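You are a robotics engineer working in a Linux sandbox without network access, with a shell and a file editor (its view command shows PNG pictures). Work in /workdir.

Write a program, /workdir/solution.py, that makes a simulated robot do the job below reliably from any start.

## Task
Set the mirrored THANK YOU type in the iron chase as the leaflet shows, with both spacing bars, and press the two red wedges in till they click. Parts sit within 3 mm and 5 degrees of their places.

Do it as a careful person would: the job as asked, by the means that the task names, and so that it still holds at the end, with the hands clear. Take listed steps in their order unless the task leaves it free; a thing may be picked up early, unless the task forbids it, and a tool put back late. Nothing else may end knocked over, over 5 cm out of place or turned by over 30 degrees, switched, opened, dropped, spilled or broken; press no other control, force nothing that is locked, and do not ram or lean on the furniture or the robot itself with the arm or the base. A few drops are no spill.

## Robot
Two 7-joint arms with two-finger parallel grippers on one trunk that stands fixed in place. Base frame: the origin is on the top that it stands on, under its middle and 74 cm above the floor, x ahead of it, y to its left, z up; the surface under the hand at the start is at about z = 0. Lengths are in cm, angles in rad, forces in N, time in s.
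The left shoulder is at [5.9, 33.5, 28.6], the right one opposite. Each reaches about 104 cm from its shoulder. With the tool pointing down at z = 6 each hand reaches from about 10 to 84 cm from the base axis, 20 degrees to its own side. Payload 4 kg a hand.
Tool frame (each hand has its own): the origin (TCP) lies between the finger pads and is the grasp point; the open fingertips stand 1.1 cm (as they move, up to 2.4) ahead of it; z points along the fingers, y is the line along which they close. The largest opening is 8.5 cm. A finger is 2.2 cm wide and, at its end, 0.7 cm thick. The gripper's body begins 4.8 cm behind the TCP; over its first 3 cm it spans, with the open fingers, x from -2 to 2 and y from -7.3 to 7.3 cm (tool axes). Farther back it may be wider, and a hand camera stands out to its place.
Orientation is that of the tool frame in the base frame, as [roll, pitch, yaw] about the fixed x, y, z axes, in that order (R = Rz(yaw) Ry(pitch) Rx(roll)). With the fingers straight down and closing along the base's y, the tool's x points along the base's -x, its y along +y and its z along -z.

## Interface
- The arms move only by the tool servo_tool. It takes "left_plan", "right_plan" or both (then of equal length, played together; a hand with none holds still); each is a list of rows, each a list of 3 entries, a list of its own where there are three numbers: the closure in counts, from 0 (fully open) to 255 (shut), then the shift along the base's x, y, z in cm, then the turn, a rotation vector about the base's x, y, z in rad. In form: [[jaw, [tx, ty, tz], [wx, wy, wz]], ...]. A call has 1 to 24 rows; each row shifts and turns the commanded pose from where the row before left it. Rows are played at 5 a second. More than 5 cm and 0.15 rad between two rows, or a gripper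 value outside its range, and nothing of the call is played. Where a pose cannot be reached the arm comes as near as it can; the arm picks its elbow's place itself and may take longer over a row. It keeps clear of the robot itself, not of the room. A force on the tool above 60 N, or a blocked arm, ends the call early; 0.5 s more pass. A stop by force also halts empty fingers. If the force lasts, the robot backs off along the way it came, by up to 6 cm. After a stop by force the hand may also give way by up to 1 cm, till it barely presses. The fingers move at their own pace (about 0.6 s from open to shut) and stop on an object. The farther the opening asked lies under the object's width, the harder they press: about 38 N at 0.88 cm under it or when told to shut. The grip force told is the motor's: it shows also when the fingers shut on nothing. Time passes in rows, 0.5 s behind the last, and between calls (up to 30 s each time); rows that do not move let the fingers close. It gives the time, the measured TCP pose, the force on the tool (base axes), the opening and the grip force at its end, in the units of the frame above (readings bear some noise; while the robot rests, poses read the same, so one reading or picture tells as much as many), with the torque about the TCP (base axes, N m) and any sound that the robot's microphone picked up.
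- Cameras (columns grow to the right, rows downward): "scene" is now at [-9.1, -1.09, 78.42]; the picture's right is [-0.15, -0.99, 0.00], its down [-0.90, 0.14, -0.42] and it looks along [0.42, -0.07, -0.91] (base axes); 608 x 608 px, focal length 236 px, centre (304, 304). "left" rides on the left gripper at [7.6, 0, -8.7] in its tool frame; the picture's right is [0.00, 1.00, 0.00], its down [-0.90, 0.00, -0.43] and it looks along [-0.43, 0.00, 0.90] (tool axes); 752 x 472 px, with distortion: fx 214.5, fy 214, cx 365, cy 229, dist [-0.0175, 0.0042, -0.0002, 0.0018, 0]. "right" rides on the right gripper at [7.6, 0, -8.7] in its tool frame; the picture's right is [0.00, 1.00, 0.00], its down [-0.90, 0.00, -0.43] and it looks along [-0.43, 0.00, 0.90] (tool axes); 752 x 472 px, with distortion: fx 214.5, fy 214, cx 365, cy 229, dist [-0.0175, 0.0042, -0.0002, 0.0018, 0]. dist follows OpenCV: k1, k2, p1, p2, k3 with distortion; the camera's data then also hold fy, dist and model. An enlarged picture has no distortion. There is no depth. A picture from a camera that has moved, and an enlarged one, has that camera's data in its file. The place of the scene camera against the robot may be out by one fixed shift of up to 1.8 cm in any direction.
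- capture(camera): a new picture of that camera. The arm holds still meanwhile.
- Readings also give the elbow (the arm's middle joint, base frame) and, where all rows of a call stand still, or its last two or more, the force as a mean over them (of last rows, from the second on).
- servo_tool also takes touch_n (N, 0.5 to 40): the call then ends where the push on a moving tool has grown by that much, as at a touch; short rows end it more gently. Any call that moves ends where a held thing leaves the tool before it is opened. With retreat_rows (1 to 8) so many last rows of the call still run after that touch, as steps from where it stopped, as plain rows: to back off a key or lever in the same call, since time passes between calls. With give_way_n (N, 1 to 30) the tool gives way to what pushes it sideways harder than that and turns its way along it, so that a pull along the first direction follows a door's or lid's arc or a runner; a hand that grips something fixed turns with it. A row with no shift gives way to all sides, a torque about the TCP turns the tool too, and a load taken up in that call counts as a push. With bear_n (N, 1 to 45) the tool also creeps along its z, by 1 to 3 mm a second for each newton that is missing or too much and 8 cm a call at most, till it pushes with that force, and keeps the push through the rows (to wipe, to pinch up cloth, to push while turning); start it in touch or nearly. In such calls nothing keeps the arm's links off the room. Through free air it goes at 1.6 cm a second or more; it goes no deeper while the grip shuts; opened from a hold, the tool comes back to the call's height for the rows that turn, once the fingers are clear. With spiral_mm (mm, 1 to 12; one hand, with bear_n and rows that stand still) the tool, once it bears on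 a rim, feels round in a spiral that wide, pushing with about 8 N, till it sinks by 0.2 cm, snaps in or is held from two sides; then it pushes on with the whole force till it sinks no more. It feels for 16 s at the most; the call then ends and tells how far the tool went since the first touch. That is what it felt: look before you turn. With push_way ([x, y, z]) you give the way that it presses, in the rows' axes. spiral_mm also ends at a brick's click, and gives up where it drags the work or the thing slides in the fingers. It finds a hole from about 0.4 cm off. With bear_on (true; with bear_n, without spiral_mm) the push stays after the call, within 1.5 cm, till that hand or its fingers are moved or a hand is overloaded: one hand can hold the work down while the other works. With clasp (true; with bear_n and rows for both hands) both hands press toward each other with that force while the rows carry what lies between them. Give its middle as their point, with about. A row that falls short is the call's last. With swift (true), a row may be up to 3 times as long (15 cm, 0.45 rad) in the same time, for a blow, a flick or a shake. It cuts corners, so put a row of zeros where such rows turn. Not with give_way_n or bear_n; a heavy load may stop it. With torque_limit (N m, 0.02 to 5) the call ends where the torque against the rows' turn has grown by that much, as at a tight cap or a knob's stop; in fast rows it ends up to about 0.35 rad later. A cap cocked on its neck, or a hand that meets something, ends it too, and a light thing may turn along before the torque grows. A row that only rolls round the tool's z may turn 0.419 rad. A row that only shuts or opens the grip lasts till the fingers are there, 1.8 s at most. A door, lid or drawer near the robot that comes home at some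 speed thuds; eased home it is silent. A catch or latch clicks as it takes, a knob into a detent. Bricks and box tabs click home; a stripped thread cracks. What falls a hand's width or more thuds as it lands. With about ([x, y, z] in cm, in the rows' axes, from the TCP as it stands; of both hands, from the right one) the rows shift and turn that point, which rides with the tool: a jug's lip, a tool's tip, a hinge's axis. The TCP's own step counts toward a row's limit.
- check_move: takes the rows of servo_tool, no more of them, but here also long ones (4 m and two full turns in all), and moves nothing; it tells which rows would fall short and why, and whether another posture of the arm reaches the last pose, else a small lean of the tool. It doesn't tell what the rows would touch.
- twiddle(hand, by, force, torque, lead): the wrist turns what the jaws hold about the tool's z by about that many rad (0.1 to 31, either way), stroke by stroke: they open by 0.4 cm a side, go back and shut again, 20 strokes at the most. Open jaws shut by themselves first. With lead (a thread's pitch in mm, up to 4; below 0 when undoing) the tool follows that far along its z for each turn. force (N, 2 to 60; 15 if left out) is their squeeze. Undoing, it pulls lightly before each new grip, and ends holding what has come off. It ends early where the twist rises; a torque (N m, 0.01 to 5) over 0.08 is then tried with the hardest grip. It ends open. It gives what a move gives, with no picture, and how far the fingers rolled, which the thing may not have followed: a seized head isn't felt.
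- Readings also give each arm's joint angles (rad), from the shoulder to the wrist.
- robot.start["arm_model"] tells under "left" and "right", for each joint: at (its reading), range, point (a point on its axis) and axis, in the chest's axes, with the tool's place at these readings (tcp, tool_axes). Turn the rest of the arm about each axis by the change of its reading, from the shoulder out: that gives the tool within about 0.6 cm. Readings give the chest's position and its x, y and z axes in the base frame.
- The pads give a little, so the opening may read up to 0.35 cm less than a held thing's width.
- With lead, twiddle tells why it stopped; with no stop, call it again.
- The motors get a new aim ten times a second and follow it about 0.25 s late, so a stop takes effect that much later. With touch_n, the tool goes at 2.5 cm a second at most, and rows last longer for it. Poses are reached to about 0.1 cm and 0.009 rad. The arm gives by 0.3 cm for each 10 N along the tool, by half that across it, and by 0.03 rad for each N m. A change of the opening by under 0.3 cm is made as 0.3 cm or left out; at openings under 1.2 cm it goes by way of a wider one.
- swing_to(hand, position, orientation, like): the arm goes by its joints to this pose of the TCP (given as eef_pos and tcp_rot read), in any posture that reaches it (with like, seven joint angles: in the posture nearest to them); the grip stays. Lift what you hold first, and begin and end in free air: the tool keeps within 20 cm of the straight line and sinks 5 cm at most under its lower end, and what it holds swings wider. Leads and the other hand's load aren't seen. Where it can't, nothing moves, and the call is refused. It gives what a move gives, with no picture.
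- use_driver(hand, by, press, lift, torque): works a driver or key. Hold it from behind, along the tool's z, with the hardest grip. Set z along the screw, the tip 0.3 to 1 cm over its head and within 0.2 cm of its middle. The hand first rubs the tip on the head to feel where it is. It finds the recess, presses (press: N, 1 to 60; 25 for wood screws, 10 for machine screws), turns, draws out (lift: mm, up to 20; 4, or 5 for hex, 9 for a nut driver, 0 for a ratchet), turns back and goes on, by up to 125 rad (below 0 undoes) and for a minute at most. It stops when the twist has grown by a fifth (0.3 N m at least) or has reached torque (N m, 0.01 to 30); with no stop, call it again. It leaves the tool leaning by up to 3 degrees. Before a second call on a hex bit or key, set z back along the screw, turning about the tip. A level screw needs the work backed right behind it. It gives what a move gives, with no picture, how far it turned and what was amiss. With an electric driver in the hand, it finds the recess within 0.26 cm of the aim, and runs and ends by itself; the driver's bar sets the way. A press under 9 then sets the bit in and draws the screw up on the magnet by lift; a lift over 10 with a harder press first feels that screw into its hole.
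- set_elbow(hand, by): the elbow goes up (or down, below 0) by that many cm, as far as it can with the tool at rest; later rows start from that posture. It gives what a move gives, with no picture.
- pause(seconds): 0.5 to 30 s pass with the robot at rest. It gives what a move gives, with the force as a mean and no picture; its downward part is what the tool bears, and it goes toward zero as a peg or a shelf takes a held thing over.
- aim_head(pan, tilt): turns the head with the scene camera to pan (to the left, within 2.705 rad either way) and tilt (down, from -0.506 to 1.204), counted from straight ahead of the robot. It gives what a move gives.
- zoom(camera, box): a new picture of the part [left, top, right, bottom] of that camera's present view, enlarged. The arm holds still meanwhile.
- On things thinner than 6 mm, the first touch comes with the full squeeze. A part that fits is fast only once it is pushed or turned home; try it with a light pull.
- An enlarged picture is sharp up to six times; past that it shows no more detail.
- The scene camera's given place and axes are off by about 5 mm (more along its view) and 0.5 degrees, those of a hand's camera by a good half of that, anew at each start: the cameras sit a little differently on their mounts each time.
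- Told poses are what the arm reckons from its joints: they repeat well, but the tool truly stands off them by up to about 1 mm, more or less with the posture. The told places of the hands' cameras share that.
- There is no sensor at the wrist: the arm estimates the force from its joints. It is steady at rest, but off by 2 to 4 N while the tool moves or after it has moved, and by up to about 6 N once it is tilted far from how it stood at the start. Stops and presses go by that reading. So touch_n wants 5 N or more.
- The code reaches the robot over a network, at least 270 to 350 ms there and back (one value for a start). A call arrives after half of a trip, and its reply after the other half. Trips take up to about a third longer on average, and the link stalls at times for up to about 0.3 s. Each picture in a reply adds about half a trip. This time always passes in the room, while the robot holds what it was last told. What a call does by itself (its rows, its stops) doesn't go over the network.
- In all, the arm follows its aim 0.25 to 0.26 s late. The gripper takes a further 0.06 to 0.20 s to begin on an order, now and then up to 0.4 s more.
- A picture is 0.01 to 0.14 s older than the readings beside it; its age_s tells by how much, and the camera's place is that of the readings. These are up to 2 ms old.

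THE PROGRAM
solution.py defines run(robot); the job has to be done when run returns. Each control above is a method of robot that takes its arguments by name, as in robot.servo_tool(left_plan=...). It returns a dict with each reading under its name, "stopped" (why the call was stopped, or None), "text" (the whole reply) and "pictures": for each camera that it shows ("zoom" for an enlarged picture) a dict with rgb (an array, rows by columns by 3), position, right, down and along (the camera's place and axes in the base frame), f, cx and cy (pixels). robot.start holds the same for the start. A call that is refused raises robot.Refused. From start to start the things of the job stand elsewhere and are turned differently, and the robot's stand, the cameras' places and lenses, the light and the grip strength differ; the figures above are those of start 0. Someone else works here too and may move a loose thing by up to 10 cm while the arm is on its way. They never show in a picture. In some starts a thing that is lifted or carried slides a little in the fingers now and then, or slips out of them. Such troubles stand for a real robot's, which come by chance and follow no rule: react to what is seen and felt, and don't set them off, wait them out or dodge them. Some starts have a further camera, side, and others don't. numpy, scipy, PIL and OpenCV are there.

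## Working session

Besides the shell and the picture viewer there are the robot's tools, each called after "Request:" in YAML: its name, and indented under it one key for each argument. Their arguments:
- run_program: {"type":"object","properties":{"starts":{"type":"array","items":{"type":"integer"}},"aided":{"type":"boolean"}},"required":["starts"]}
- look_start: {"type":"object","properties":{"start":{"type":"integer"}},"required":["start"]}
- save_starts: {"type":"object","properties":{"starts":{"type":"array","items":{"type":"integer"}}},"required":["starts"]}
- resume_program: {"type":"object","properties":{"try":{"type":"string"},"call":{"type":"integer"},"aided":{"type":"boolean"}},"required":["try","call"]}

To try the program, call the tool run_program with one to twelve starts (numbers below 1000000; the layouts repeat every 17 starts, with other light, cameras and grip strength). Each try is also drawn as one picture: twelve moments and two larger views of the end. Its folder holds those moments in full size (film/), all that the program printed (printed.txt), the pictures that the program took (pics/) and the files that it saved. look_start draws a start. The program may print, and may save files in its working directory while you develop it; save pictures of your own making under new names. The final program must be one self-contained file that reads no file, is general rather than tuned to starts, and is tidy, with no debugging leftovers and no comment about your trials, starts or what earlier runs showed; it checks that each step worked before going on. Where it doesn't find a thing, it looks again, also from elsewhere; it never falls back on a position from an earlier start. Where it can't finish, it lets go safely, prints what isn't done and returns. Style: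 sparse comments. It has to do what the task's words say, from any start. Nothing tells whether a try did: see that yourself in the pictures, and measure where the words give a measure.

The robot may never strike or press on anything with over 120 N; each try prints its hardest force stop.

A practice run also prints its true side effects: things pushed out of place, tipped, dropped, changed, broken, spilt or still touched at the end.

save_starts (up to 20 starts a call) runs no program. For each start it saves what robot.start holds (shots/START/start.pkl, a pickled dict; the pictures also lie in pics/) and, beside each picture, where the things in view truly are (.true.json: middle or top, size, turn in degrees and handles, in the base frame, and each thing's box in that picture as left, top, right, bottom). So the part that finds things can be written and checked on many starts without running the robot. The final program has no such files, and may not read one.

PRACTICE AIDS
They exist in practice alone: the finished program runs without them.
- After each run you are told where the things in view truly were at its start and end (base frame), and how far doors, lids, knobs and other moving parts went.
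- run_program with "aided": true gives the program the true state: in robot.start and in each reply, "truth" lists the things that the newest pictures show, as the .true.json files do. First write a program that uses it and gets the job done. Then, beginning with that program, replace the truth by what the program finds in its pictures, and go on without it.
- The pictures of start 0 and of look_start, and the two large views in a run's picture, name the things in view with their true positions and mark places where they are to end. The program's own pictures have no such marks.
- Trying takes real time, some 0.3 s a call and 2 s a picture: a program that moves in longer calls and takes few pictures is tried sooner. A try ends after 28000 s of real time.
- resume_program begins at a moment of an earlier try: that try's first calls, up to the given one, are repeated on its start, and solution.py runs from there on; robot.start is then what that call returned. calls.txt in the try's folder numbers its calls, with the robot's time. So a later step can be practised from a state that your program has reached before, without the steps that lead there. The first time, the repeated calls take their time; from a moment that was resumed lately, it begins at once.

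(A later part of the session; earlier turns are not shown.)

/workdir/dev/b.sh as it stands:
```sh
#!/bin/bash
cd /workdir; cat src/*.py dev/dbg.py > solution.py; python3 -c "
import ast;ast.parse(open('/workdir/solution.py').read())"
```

```bash
cd /workdir; cat src/g_job.py
```

```text
# ---------------------------------------------------------------- the job

LOOK_RISE = 4.5
TILTS = (0.0, 0.15, -0.15, 0.3, -0.3, 0.45, -0.45)
BAR_GAP = 1.25
IN_CHASE = np.array([1, 1, 0.01, 0.002, 0.002, 0.2])


class Hold:
    """A way for an arm to hold a part; grip is the tool's pose in the part's frame."""

    def __init__(self, arm, shape, quarter, tilt, depth, aside=0.0):
        self.arm, self.shape, self.tilt, self.key = arm, shape, tilt, (arm.side, quarter % 2, tilt)
        self.width = shape.size[1 - quarter % 2]
        lean = 1.1 * math.sin(tilt)
        tips = pose((aside, 0, 0), yaw=quarter * math.pi / 2) @ tool_pose((lean, 0, shape.height - depth + abs(lean)), 0, tilt)
        self.grip = tips @ pose((0, 0, -tip_reach(self.width)))
        order = [1, 0, 2, 4, 3, 5] if quarter % 2 else slice(None)
        self.firm = np.array([0.5, 0.02, 0.002, 0.001, 0.001, 0.003])[order]
        self.slid = np.array([0.5, 0.02, 0.3, 0.001, 0.2, 0.003])[order]
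        self.part = None

    def distrust(self, failed):
        return 7 * failed.count(self.key) + sum(key[0] == self.arm.side for key in failed)

    @property
    def opening(self):
        return self.width + (1.3 if self.arm.calibrated else 1.8)

    @property
    def tips(self):
        """How high the fingertips are over the part's foot."""
        return carry(self.grip, fingertips(self.width))[:, 2].min()


def alike(shape, frame):
    return [frame @ pose(yaw=k * math.pi) for k in range(shape.symmetry)]


class Job(Bench):

    # ---- choosing how

    def hindrance(self, hold, frame, heights):
        """How awkward it is to have a part at a pose in this hold."""
        arm, tool = hold.arm, frame @ hold.grip
        if not (arm.can_reach(tool) and arm.can_reach(raised(tool, LOOK_RISE))):
            return math.inf
        twist = max(0.0, abs(arm.coordinates(tool)[5]) - 1.6)
        strain = max(0.0, np.linalg.norm(arm.wrist(tool)) - 68)
        return intrusion(heights, carry(tool, hand_points(hold.opening))) + 1.5 * twist + 0.5 * strain

    def setting_holds(self, slot):
        """The holds in which a part can go into its slot, with their costs."""
        shape, ground = slot.shape, self.table.heights([])
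        depth = max(0.6, FLOOR + shape.height - slot.tips)
        aside = 0.0 if shape in (BAR, WEDGE) else 0.25  # keeps the fingers off the block set before
        found = []
        for arm, quarter, tilt in itertools.product(self.arms, range(0, 4, 1 if shape is WEDGE else 2), TILTS):
            hold = Hold(arm, shape, quarter, tilt, depth, aside)
            cost = self.hindrance(hold, self.chase @ slot.pose, ground) + 5 * abs(tilt) + 40 * abs(tilt) ** 3
            cost += 1.5 * (not arm.calibrated) + 0.5 * (arm is self.right) + 3 * slot.failed.count(hold.key)
            if cost < math.inf:
                found.append((cost, hold))
        return found

    def best_pick(self, holds, part, frame, heights):
        options = [(cost + self.hindrance(hold, place, heights) + hold.distrust(part.failed), hold, place)
                   for cost, hold in holds for place in alike(part.shape, frame)]
        return min(options, key=lambda option: option[0], default=(math.inf, None, None))

    def free_spots(self, part, near):
        """Places where a part can be put down, nearest first."""
        room = shrunk(self.heights(part) < 0.1, part.shape.radius + 2.5) & shrunk(self.table.free, part.shape.radius + 4)
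        places = CELLS[::4, ::4][room[::4, ::4]]
        found = []
        for place in places[np.argsort(np.linalg.norm(places - near * [1, 1, 0], axis=1))]:
            if len(found) < 16 and 15 < place[0] < 44 and all(np.linalg.norm(place - other) > 5 for other in found):
                found.append(place)
        return found

    def best_relay(self, holds, part, heights):
        """The best way to move a part to where it can be taken for setting: (cost, hold, from, to)."""
        shape = part.shape
        carriers = []
        for arm, quarter, tilt in itertools.product(self.arms, range(0, 4, 2 if shape is BAR else 1), TILTS + (0.6, -0.6, 0.75, -0.75)):
            hold = Hold(arm, shape, quarter, tilt, min(1.5, shape.height - 0.35))
            cost = self.hindrance(hold, part.pose, heights) + 4 * abs(tilt) + hold.distrust(part.failed)
            if cost < math.inf:
                carriers.append((cost, hold))
        carriers = sorted(carriers, key=lambda c: c[0])[:6]
        holds = sorted(holds, key=lambda c: c[0])[:8]
        best = (math.inf, None, None, None)
        for place, yaw in itertools.product(self.free_spots(part, (part.pose + self.chase)[:3, 3] / 2), np.arange(8)):
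            frame = pose(place, yaw=yaw * math.pi / 4)
            cost, hold = min(((c + self.hindrance(h, frame, heights), h) for c, h in carriers),
                             key=lambda c: c[0], default=(math.inf, None))
            cost += 0.03 * (gap(frame, part.pose) + gap(frame, self.chase))
            if cost < best[0]:
                cost += self.best_pick(holds, Part(shape, frame, 1), frame, heights)[0]
                if cost < best[0]:
                    best = (cost, hold, part.pose, frame)
        return best

    def choose(self, slot):
        """Which part to take and how: (part, hold, its pose, where to put it down on the way or None)."""
        holds = self.setting_holds(slot)
        options = []
        for part in (p for p in self.loose if p.shape is slot.shape):
            heights, doubt = self.heights(part), 30 * max(0.0, SURE + 0.05 - part.quality)
            cost, hold, frame = self.best_pick(holds, part, part.pose, heights)
            options.append((cost + doubt, part, hold, frame, None))
            if cost > min((c for c, _ in holds), default=math.inf) + 4 and part.pose[2, 3] < 0.1:
                cost, hold, frame, stop = self.best_relay(holds, part, heights)
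                options.append((cost + doubt + 3, part, hold, frame, stop))
        cost, *choice = min(options, key=lambda option: option[0])
        if cost == math.inf:
            raise Trouble(f"the {slot.shape.name} is out of reach")
        log("PLAN", slot.shape.name, choice[1].key, "cost", round(cost, 1), ps(choice[2]), "via " + ps(choice[3]) if choice[3] is not None else "")  #DBG
        return choice

    # ---- taking a part

    def pick(self, part, hold, frame):
        arm, shape = hold.arm, part.shape
        self.travel(arm, raised(frame @ hold.grip, LOOK_RISE), hold.opening)
        picture = arm.look_at(carry(frame, shape.hull(1.5)))
        sighting = identify(picture, frame[:3, 3], slack=self.slack(arm))
        if sighting is None or sighting.support < FOUND:
            log("  gone", sighting and (sighting.shape.name, sighting.support))  #DBG
            self.loose.remove(part)
            raise Trouble(f"the {shape.name} is not where it was")
        seen = min(alike(sighting.shape, laid_flat(sighting.pose, frame[2, 3])),
                   key=lambda f: abs(wrap(heading(f) - heading(frame))))
        part.shape, part.pose, part.quality = sighting.shape, seen, sighting.support
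        log("  close", part.shape.name, ps(seen), round(sighting.support, 2), level=2)  #DBG
        if part.shape is not shape or gap(seen, frame) > 1.5 or abs(wrap(heading(seen) - heading(frame))) > 0.2:
            part.failed = []
            raise Trouble(f"the {shape.name} has moved")
        grasp = seen @ hold.grip
        arm.move(raised(grasp, 2.3))
        if arm.feel(grasp) and arm.pose[2, 3] > grasp[2, 3] + 0.15:
            raise Trouble(f"a finger met something at the {shape.name}")
        arm.grip(hold.width - 1.0)
        log("  width", arm.width, hold.width, "dz", round(arm.pose[2, 3] - grasp[2, 3], 2), level=2)  #DBG
        if not -0.4 < arm.width - hold.width < 0.25:
            part.quality = 0.0
            raise Trouble(f"the grip missed the {shape.name}")
        self.loose.remove(part)
        arm.load, hold.part = hold, part
        hold.grip = raised(hold.grip, arm.pose[2, 3] - grasp[2, 3])

    def sight_load(self, arm, others=()):
        """Measure how the part sits between the fingers. Gives its pose."""
        load = arm.load
        if arm.width < load.width - 0.5:
            raise Trouble(f"the {load.shape.name} has slipped out")
        guess = arm.pose @ inverse(load.grip)
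        picture, shape = arm.look_at(carry(guess, load.shape.hull(0.8))), load.shape.among(guess, others)
        firm, slid = (locate(picture, shape, guess, 0.8, 0.0, slack) for slack in (load.firm, load.slid))
        lead = inverse(guess) @ slid.pose
        lead0 = inverse(guess) @ firm.pose  #DBG
        log("  in hand", lead0[:3, 3], round(firm.support, 2), "free", lead[:3, 3], rotvec(lead[:3, :3]), round(slid.support, 2), level=2 if firm.support > .8 and np.abs(lead[:3, 3]).max() < .15 else 1)  #DBG
        moved = abs(lead[2, 3]) > 0.3 or np.linalg.norm(rotvec(lead[:3, :3])) * load.shape.radius > 0.12
        sighting = slid if slid.support > firm.support + (-0.05 if moved else 0.15) else firm
        if sighting.support < 0.5:
            raise Trouble(f"the {load.shape.name} is not as it was in the fingers")
        load.grip = inverse(sighting.pose) @ arm.pose
        return sighting.pose

    def let_go(self, arm, by):
        arm.grip(arm.load.width + by)
        arm.load = None
        arm.move(raised(arm.aim, LOOK_RISE), step=1.5)

    def put_down(self, arm, frame):
        load = arm.load
        self.travel(arm, raised(frame, CARRY_Z) @ load.grip)
        if arm.calibrated:
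            with contextlib.suppress(Trouble):
                self.sight_load(arm)
        arm.feel(raised(frame, 0.03) @ load.grip)
        if (arm.pose @ inverse(load.grip))[2, 3] > 0.9:
            self.table.mark_taken(footprint(carry(frame, load.shape.hull(1.0))))
            raise Trouble("something stands in the way")
        self.let_go(arm, 1.3)
        load.part.pose, load.part.failed = frame, []
        self.loose.append(load.part)

    def put_aside(self, arm):
        load, heights = arm.load, self.heights()
        here = arm.pose @ inverse(load.grip)
        frames = [pose(place, yaw=heading(here) + k * math.pi / 4)
                  for place in self.free_spots(load.part, here[:3, 3]) for k in range(8)]
        if not frames:
            raise Trouble("there is no room to put a part down")
        self.put_down(arm, min(frames, key=lambda f: self.hindrance(load, f, heights) + 0.1 * gap(f, here)))

    # ---- setting a part

    def tool_at(self, load, slot, x, y, z, pitch=0.0):
        """The tool's pose with the part that far off its slot and its foot at a height."""
        return self.chase @ shifted(slot.pose, (x, y, z - FLOOR)) @ pose(axes=turn([0, pitch, 0])) @ load.grip

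    def way_in(self, load, slot, level, attempt):
        """Legs of part poses (x, y, z, pitch): down beside the slot, then against the wall and the neighbours."""
        press = 0.22 + 0.08 * attempt
        if slot.shape in (BAR, WEDGE):
            y, pitch = (-BAR_GAP, 0.07) if slot.shape is BAR else (-0.07, 0.18)
            tools = {side: self.tool_at(load, slot, 0, y, RIM, pitch * side) for side in (-1, 1)}
            sides = [s for s in sorted(tools, key=lambda s: tools[s][2, 2]) if load.arm.can_reach(tools[s])] or [1]
            side = sides[attempt % len(sides)]
            return ([(-0.35 * side, y, RIM + 0.8, pitch * side), (-0.35 * side, y, RIM, pitch * side)],
                    [(press * side, y, RIM, pitch * side)],
                    [(press * side, y, RIM - 0.3), (0.15 * side, y, level), (0, y, level)])
        aside = 1.0 + 0.4 * attempt
        if slot.last:
            return ([(aside, -0.4, RIM + 0.35)], [(-press, -0.4, RIM + 0.35)], [(-press, -0.4, level)],
                    [(-0.1, 0.18, level), (0, 0.05, level)])
        return [(aside, -0.4, level)], [(-press, -0.4, level), (-0.18, 0.18, level), (-0.05, 0.05, level)]

    def insert(self, arm, slot, attempt):
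        """Bring the held part into the chase. Gives whether it is in."""
        load = arm.load
        first = self.way_in(load, slot, FLOOR, attempt)[0][0]
        self.travel(arm, self.tool_at(load, slot, *first[:2], CARRY_Z))
        self.sight_load(arm)
        self.sight_chase(arm)
        level = max(FLOOR + 0.12, slot.tips - load.tips)
        hover = self.tool_at(load, slot, *first[:2], CARRY_Z - 0.5)
        if level > RIM - 0.35 or np.linalg.norm(rotvec(hover[:3, :3] @ arm.aim[:3, :3].T)) > 0.3:
            raise Trouble(f"the {slot.shape.name} has slid too far in the fingers")
        arm.move(hover)
        for count, leg in enumerate(self.way_in(load, slot, level, attempt)):
            arm.feel(*(self.tool_at(load, slot, *place) for place in leg), step=0.4, force=12 if count else 7)
            height = (arm.pose @ inverse(load.grip))[2, 3]
            off = inverse(self.chase @ slot.pose) @ arm.pose @ inverse(load.grip)  #DBG
            log("  leg", np.array(leg[-1]), "at", off[:3, 3] + [0, 0, FLOOR], arm.link.reading[arm.side + "_force"], level=1 if arm.link.reading["stopped"] else 2)  #DBG
            if height > max(leg[-1][2] + 0.25, FLOOR + 0.45):
                log("TROUBLE caught")  #DBG
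                arm.feel(self.tool_at(load, slot, 0.4 * first[0], first[1], height + 0.7), force=15)
                return False
        feet = carry(self.sight_load(arm, [(CHASE, self.chase)] + self.contents()), slot.shape.corners[::2])
        log("  seat", ps(inverse(self.chase @ slot.pose) @ arm.pose @ inverse(load.grip)), feet[:, 2], level=2)  #DBG
        return feet[:, 2].max() < RIM - 0.15

    def shut_fingers(self, slot, x, y, z, tool):
        """A pose of the shut hand, turned like a given one, with its lowest edge at a place near the slot."""
        tips = carry(pose(axes=tool[:3, :3]), fingertips(0))
        lowest = np.average(tips, 0, np.exp((tips[:, 2].min() - tips[:, 2]) / 0.08))
        return pose(carry(self.chase, (slot.pose[0, 3] + x, slot.pose[1, 3] + y, z)) - [*lowest[:2], tips[:, 2].min()],
                    tool[:3, :3])

    def push_bar(self, arm, slot, tool):
        """Slide the bar home with the shut fingers, which may have to ride just over the rim."""
        behind, height = -(BAR.size[1] / 2 + 0.75), RIM - 0.5
        arm.opening = 0
        arm.move(self.shut_fingers(slot, 0, behind - BAR_GAP - 0.5, 3.6, tool))
        arm.grip(0)
        low = self.shut_fingers(slot, 0, behind - BAR_GAP - 0.5, height, tool)
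        arm.feel(low, step=0.3)
        rise = arm.pose[2, 3] + 0.1 - low[2, 3]
        log("  pusher at", height + rise, arm.link.reading[arm.side + "_force"], level=2)  #DBG
        if height + rise < FLOOR + BAR.height - 0.05:
            arm.move(raised(low, rise))
            arm.feel(self.shut_fingers(slot, 0, behind + 0.3, height + rise, tool), step=0.3, force=9)
            log("  pushed", carry(inverse(self.chase @ slot.pose), arm.pose[:3, 3]), arm.link.reading[arm.side + "_force"], level=2)  #DBG
            arm.move(raised(shifted(arm.aim, -0.6 * self.chase[:3, 1]), 0.5))
        arm.move(raised(arm.aim, 2.0), tool, step=1.5)

    def press_wedge(self, arm, slot, tool, force):
        top = FLOOR + WEDGE.height
        arm.opening = 0
        arm.move(self.shut_fingers(slot, 0, 0, top + 1.5, tool))
        arm.grip(0)
        arm.feel(self.shut_fingers(slot, 0, 0, top - 3.0, tool), step=0.22, force=force)
        log("  pressed", round(carry(arm.pose, fingertips(0))[:, 2].min() - top, 2), arm.link.reading[arm.side + "_force"])  #DBG
        arm.move(tool, step=1.5)

    def pusher(self, arm, slot):
        """The best pose for the empty hand over a slot, with little turning from where it is."""
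        options = [(cost, raised(self.chase @ slot.pose @ hold.grip, LOOK_RISE))
                   for cost, hold in self.setting_holds(slot) if hold.arm is arm]
        return min(options, key=lambda o: o[0] + 0.5 * np.linalg.norm(rotvec(o[1][:3, :3] @ arm.aim[:3, :3].T)),
                   default=(0, arm.aim))[1]

    def sight_slot(self, arm, slot, picture=None):
        frame = self.chase @ slot.pose
        picture = picture or arm.look_at(carry(frame, slot.shape.hull(1.5)))
        shape = slot.shape.among(frame, [(CHASE, self.chase)] + self.contents(slot))
        sighting = locate(picture, shape, frame, 1.4, 0.2, IN_CHASE)
        log("  SET", slot.shape.name, ps(inverse(frame) @ sighting.pose), round(sighting.support, 2))  #DBG
        return sighting

    def sits_home(self, slot, sighting):
        off = inverse(self.chase @ slot.pose) @ sighting.pose
        return sighting.support >= 0.6 and np.abs(carry(off, slot.shape.corners) - slot.shape.corners).max() < 0.25

    def inspect(self, arm, slot):
        """See where the part of a slot stands, from the side as well if it does not seem to be home."""
        sightings = [self.sight_slot(arm, slot)]
        for _, view in self.vantages(arm, (self.chase @ slot.pose)[:3, 3], 10.0)[:3]:
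            if self.sits_home(slot, sightings[-1]):
                return sightings[-1]
            if sum(s.support >= SURE for s in sightings) < 2:
                self.travel(arm, view, OPEN)
                sightings.append(self.sight_slot(arm, slot))
        return max(sightings, key=lambda s: (self.sits_home(slot, s), s.support))

    def finish_part(self, arm, slot, clicks):
        """Push a released part home where it needs that, and check it."""
        for force in (32, 40, 40):
            if slot.shape in (BAR, WEDGE):
                tool = self.pusher(arm, slot)
                self.travel(arm, tool)
                if slot.shape is BAR:
                    self.push_bar(arm, slot, tool)
                else:
                    self.press_wedge(arm, slot, tool, force)
            arm.grip(max(arm.opening, 5.0))
            sighting = self.inspect(arm, slot)
            slot.done = self.sits_home(slot, sighting) and (slot.shape is not WEDGE or self.link.clicks > clicks)
            if slot.done or slot.shape not in (BAR, WEDGE) or sighting.support < 0.6:
                break
        if not slot.done:
            if sighting.support >= FOUND:
                self.loose.append(Part(slot.shape, sighting.pose, sighting.support))
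            raise Trouble(f"the {slot.shape.name} is not in its place")

    def fill(self, slot):
        if not any(p.shape is slot.shape for p in self.loose):
            self.search(slot.shape)
        part, hold, frame, stop = self.choose(slot)
        arm, clicks = hold.arm, self.link.clicks
        part.failed.append(hold.key)
        if stop is None and not arm.calibrated:
            self.calibrate(arm)
            part.failed.pop()
            return
        self.pick(part, hold, frame)
        if stop is not None:
            self.put_down(arm, stop)
            return
        slot.failed.append(hold.key)
        if not any(self.insert(arm, slot, attempt) for attempt in range(3)):
            raise Trouble(f"the {slot.shape.name} does not go in")
        slot.failed.pop()
        self.let_go(arm, 0.6 if slot.shape is BAR else 0.9)
        self.finish_part(arm, slot, clicks)

    # ---- when a step fails

    def search(self, shape):
        self.survey(lambda count: any(p.shape is shape for p in self.loose))
        if not any(p.shape is shape for p in self.loose):
            raise Trouble(f"the {shape.name} was not found")

    @property
    def working(self):
        return self.right if self.parked is self.left else self.left

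    def recover(self):
        """Get the working hand empty and clear, and look at what lies under it."""
        arm = self.working
        if arm.load and arm.width < arm.load.width - 0.5:
            arm.load = None
        if arm.load:
            self.put_aside(arm)
        else:
            place = arm.aim[:3, 3] * [1, 1, 0]
            arm.grip(max(arm.opening, arm.width + 0.8))
            arm.move(raised(arm.aim, max(0.5, 9 - arm.aim[2, 3])), step=1.5)
            for _, view in self.vantages(arm, place, 16.0)[:1]:
                self.travel(arm, view, OPEN)
            self.look_round(arm, 0.3, place)
        if self.astray:
            self.find_chase_again(arm)

    def work_on(self, slot):
        reason = ""
        for _ in range(16):
            try:
                self.fill(slot)
            except Trouble as trouble:
                log("TROUBLE", trouble)  #DBG
                reason = str(trouble)
                for _ in range(0 if isinstance(trouble, Blocked) and not self.working.load else 3):
                    with contextlib.suppress(Trouble):
                        self.recover()
                        break
                    log("TROUBLE in recovery")  #DBG
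            if slot.done:
                return
        raise Trouble(reason)

    def check_all(self):
        """Look at the whole chase; a part that seems out of place gets a closer look."""
        arm = self.working
        for _, view in self.vantages(arm, self.chase[:3, 3], 10.0)[:1]:
            self.travel(arm, view, OPEN)
        picture = self.sight_chase(arm).picture
        for slot in [s for s in self.slots if not self.sits_home(s, self.sight_slot(arm, s, picture))]:
            slot.done = self.sits_home(slot, self.inspect(arm, slot))

    def do(self):
        self.first_look()
        save_map(self)  #DBG
        if self.chase is None:
            raise Trouble("the chase was not found")
        for slot in self.slots:
            self.work_on(slot)
        self.check_all()

    def withdraw(self):
        """Put down what is still held and take the hand away."""
        arm = self.working
        if arm.load:
            with contextlib.suppress(Trouble):
                self.put_aside(arm)
        if arm.load:
            with contextlib.suppress(Trouble):
                arm.feel(raised(arm.aim, -arm.aim[2, 3]))
                self.let_go(arm, 1.3)
        with contextlib.suppress(Trouble):
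            self.park(arm)


def run(robot):
    job = Job(robot)
    try:
        job.do()
    except Trouble as trouble:
        print(f"Stopped: {trouble}.")
    finally:
        job.withdraw()
    undone = [slot.shape.name for slot in job.slots if not slot.done]
    print(f"Not set: {', '.join(undone)}." if undone else "The type is set and both wedges have clicked.")
    log("END", undone)  #DBG
```

```bash
cd /workdir; dev/b.sh; cat dev/dbg.py; cat dev/tr.sh dev/lg.sh; cat dev/drop.py; cat dev/P.py dev/d1.py
```

```text
LEVEL = 2
CLOCK = [None]
BENCH = []
np.set_printoptions(precision=2, suppress=True, linewidth=220)
_LOG = []
def log(*a, level=1):
    line = " ".join([("%6.1f" % CLOCK[0].reading["time"] if CLOCK[0] else "") + (" " if level == 1 else "~")] + [str(x) for x in a])
    if level <= LEVEL:
        if CLOCK[0] is None:
            print(line)
        else:
            with open("log.txt", "a") as f:
                f.write("%4d" % CLOCK[0].count + line + "\n")
            if str(a[0]).startswith(("END",)): print(line[:150])
def ps(T): return f"[{T[0,3]:.2f} {T[1,3]:.2f} {T[2,3]:.2f} yaw {math.degrees(heading(T)):.1f} tilt {math.degrees(math.acos(min(1,T[2,2]))):.1f}]"
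_init, _call, _zoom, _over = Link.__init__, Link.call, Link.zoom, Link.overview
def _new(self, robot):
    _init(self, robot); CLOCK[0] = self; self.count = 0
def _c(self, control, **k):
    self.count += 1
    r = _call(self, control, **k)
    t = self.reading["text"]
    for l in t.splitlines():
        if l.startswith("heard"): log("  HEARD", l[:200])
    if BENCH and BENCH[0].table.free.any() and self.reading["left_elbow"][1] + 8 > BENCH[0].table.wall: log("  ELBOW", self.reading["left_elbow"], "wall", BENCH[0].table.wall)
    return r
def _z(self, *a):
    self.count += 1
    return _zoom(self, *a)
def _o(self):
    self.count += 1
    return _over(self)
Link.__init__, Link.call, Link.zoom, Link.overview = _new, _c, _z, _o
_clear = Arm.clear_of_robot
def _cl(self, poses):
    self.link.count += 1
    return _clear(self, poses)
Arm.clear_of_robot = _cl
def save_map(b, name="map.png"):
    cv2.imwrite(name, cv2.resize(cv2.applyColorMap(np.uint8(np.clip(b.heights() * 8, 0, 255)), cv2.COLORMAP_JET)[::-1, ::-1], None, fx=2, fy=2))
import pickle
_look, _locate, _identify = Arm.look_at, locate, identify
def _lk(self, points=None):
    p = _look(self, points); p.tag = dict(call=self.link.count, tool=self.pose, width=self.width, side=self.side)
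    return p
Arm.look_at = _lk
def _dump(kind, picture, s, **more):
    if CLOCK[0] is not None and hasattr(picture, "tag"):
        with open("fits.pkl", "ab") as f:
            pickle.dump(dict(picture.tag, kind=kind, camera=picture.camera, told=picture.told, name=s and s.shape.name, pose=s and s.pose, support=s and s.support,
                             among=s and [(o.name, into) for o, into in s.shape.neighbours], **more), f)
def locate(picture, shape, guess, *a, **k):
    s = _locate(picture, shape, guess, *a, **k); _dump("locate", picture, s, guess=guess, args=a, kw=k)
    return s
def identify(picture, place, *a, **k):
    s = _identify(picture, place, *a, **k); _dump("identify", picture, s, guess=place, args=a, kw=k)
    return s

_bi = Bench.__init__
def _nb(self, robot):
    _bi(self, robot); BENCH.append(self)
Bench.__init__ = _nb
#!/bin/bash
# troubles only
for r in "$@"; do echo "== $r"; grep -v -E "^ *[0-9]+ +[0-9.]+~" $r/log.txt | grep -E "TROUBLE|check:|worst|  go |ELBOW|HEARD|pressed|miss|gone|leg|stop:|via|again|END" | grep -v "changed by as much" | sed 's/would fall short//' | cut -c1-175; done
#!/bin/bash
# lg.sh rundir : main log lines
grep -v -E "^ *[0-9]+ +[0-9.]+~" $1/log.txt | grep -v -E "found|  view|  chase None" | cut -c1-${2:-170}

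def run(robot):
    job = Job(robot)
    rng = np.random.default_rng(int(abs(robot.start["left_eef_pos"][0]) * 100))
    job.first_look()
    arm = job.left
    job.calibrate(arm)
    out = []
    used = []
    for n in range(9):
        try:
            options = []
            for part in job.loose:
                if part in used: continue
                heights = job.heights(part)
                for q in (range(0, 4, 2) if part.shape is not WEDGE else range(4)):
                    hold = Hold(arm, part.shape, q, 0.0, 0.8 if part.shape in (BAR, WEDGE) else 1.0)
                    options.append((job.hindrance(hold, part.pose, heights) + rng.uniform(0, 1) + 0.02 * gap(part.pose, job.chase), part, hold))
            cost, part, hold = min(options, key=lambda o: o[0])
            if cost > 3: break
            job.pick(part, hold, part.pose)
            here = part.pose[:3, 3]
            if n % 3 == 2:
                other = min((p for p in job.loose if p not in used and 18 < p.pose[0, 3] < 44), key=lambda p: gap(p.pose, part.pose))
                used.append(other)
                target = other.pose[:3, 3]
                way = (target - here) / np.linalg.norm(target - here)
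                target = target - way * rng.uniform(0.5, 2.5) + np.cross(UP, way) * rng.uniform(-1.5, 1.5)
            else:
                cands = [carry(job.chase, p) for p in [(8.2 * s, t, 0) for s in (-1, 1) for t in (-5, 0, 5)] + [(t, 7.9 * s, 0) for s in (-1, 1) for t in (-5, 0, 5)]]
                cands = [c for c in cands if all(np.linalg.norm(c - o["target"]) > 6 for o in out)]
                target = min(cands, key=lambda c: np.linalg.norm(c - here))
                way = (target - here) / np.linalg.norm(target - here)
                target = target + way * rng.uniform(-1.2, 1.5)
            speed = rng.uniform(1.0, 3.5)
            start = pose(target - way * speed * 3.6, part.pose[:3, :3])
            job.travel(arm, raised(start, 3.6) @ hold.grip)
            poses = [shifted(arm.aim, way * speed * k) for k in range(1, 6)]
            rows, track = arm.rows(poses)
            for r in rows[1:]: r[0] = max(0, r[0] - 70)
            job.link.call("servo_tool", left_plan=rows)
            arm.load, arm.aim, arm.opening = None, arm.pose, OPEN
            arm.move(raised(arm.aim, 4))
            entry = dict(name=part.shape.name, target=target, way=way, speed=speed, views=[], chase=job.chase, loose=[(p.shape.name, p.pose) for p in job.loose], mount=arm.mount)
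            vs = job.vantages(arm, target, 16.0)[:1] + job.vantages(arm, target, 9.0)[:1] + job.vantages(arm, target, 9.0)[3:4]
            for k, (_, view) in enumerate(vs):
                job.travel(arm, view, OPEN)
                truth = job.link.reading.get("truth")
                p = arm.look_at(target + box((-10, 10), (-10, 10), (0,)) if k == 0 else target + box((-6, 6), (-6, 6), (0,)))
                entry["views"].append(dict(p.tag, camera=p.camera, told=p.told))
            out.append(entry)
            pickle.dump(out, open("drops.pkl", "wb"))
        except (Trouble, ValueError) as t:
            log("TROUBLE", t)
            with contextlib.suppress(Trouble): job.recover()
    job.withdraw()
import sys,glob,json,pickle,time,os
sys.path.insert(0,'/workdir/dev')
from mont import mont
for _f in sorted(glob.glob('/workdir/src/*.py')):
    exec(compile(open(_f).read(),_f,'exec'))
def load(f):
    p={k:(np.array(v) if isinstance(v,list) else v) for k,v in json.load(open(f[:-4]+'.json')).items()}
    p['rgb']=cv2.imread(f)[...,::-1].copy(); return p
def draw(s,im=None):
    p=s.picture
    if im is None: im=p.rgb[...,::-1].astype(np.uint8).copy()
    pts,_,k=s.shape.edges(carry(inverse(s.pose),p.eye))
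    for u in p.project(carry(s.pose,pts)): cv2.circle(im,tuple(np.int32(u*16+.5)),16,(255,0,255),-1,cv2.LINE_AA,4)
    if s.edges:
        e=edge_errors(p,s.pose,s.edges)
        for u,x in zip(s.edges['pixels'],e):
            if abs(x)<max(.9,.022*p.scale(s.pose[:3,3])): cv2.circle(im,tuple(np.int32(u*16+.5)),20,(255,255,0),-1,cv2.LINE_AA,4)
    return im

exec(open('/workdir/dev/dbg.py').read())
SH=dict(BLOCKS,bar=BAR,wedge=WEDGE,chase=CHASE)
def rundir(r): return glob.glob(f'/workdir/runs/{r}*')[0] if not os.path.isdir(str(r)) else r
def picfile(r,call):
    r=rundir(r)
    z=[int(l.split()[0]) for l in open(r+'/calls.txt') if l.split()[-1] in('zoom','capture')]
    fs=sorted(f for f in glob.glob(r+'/pics/*.png') if not os.path.basename(f).startswith('000') and (f.endswith('zoom.png') or f.endswith('scene.png')))
    return fs[len(fs)-len(z)+z.index(call)]
def fits(r):
    out=[]
    with open(rundir(r)+'/fits.pkl','rb') as f:
        while True:
            try: out.append(pickle.load(f))
            except EOFError: return out
def pic(r,d):
    p=Picture(load(picfile(r,d['call']))); p.camera,p.told=d['camera'],d['told']
    p.hide([carry(d['tool'],s) for s in finger_solids(d['width'])]); return p
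def shape_of(d):
    sh=copy.copy(SH[d['name']]); sh.neighbours=[(SH[n],m) for n,m in d['among']]; return sh
def overlay(r,d,p=None):
    p=p or pic(r,d)
    if not d['name']: return p.rgb[...,::-1].astype(np.uint8).copy()
    sh=shape_of(d); s=Sighting(sh,d['pose'],d['support'],p,trace_edges(p,sh,d['pose'],max(1.6,.04*p.scale(d['pose'][:3,3]))))
    im=draw(s); cv2.putText(im,f"{d['call']} {d['name']} {d['support']:.2f}",(5,22),0,.7,(255,255,0),2); return im
from P import *
ims=[]
for r in sorted(glob.glob('/workdir/runs/019_*')):
    for i,e in enumerate(pickle.load(open(r+'/drops.pkl','rb'))):
        if len(e['views'])<1: continue
        v=e['views'][0]; im=cv2.imread(picfile(r,v['call']))
        cv2.putText(im,f"{r[-2:]}/{i} {e['name']}",(5,40),0,1.3,(255,255,0),3); ims.append(im)
print(len(ims))
mont(ims[:28],5,'/workdir/t.png',.5); mont(ims[28:],5,'/workdir/t2.png',.5)
```

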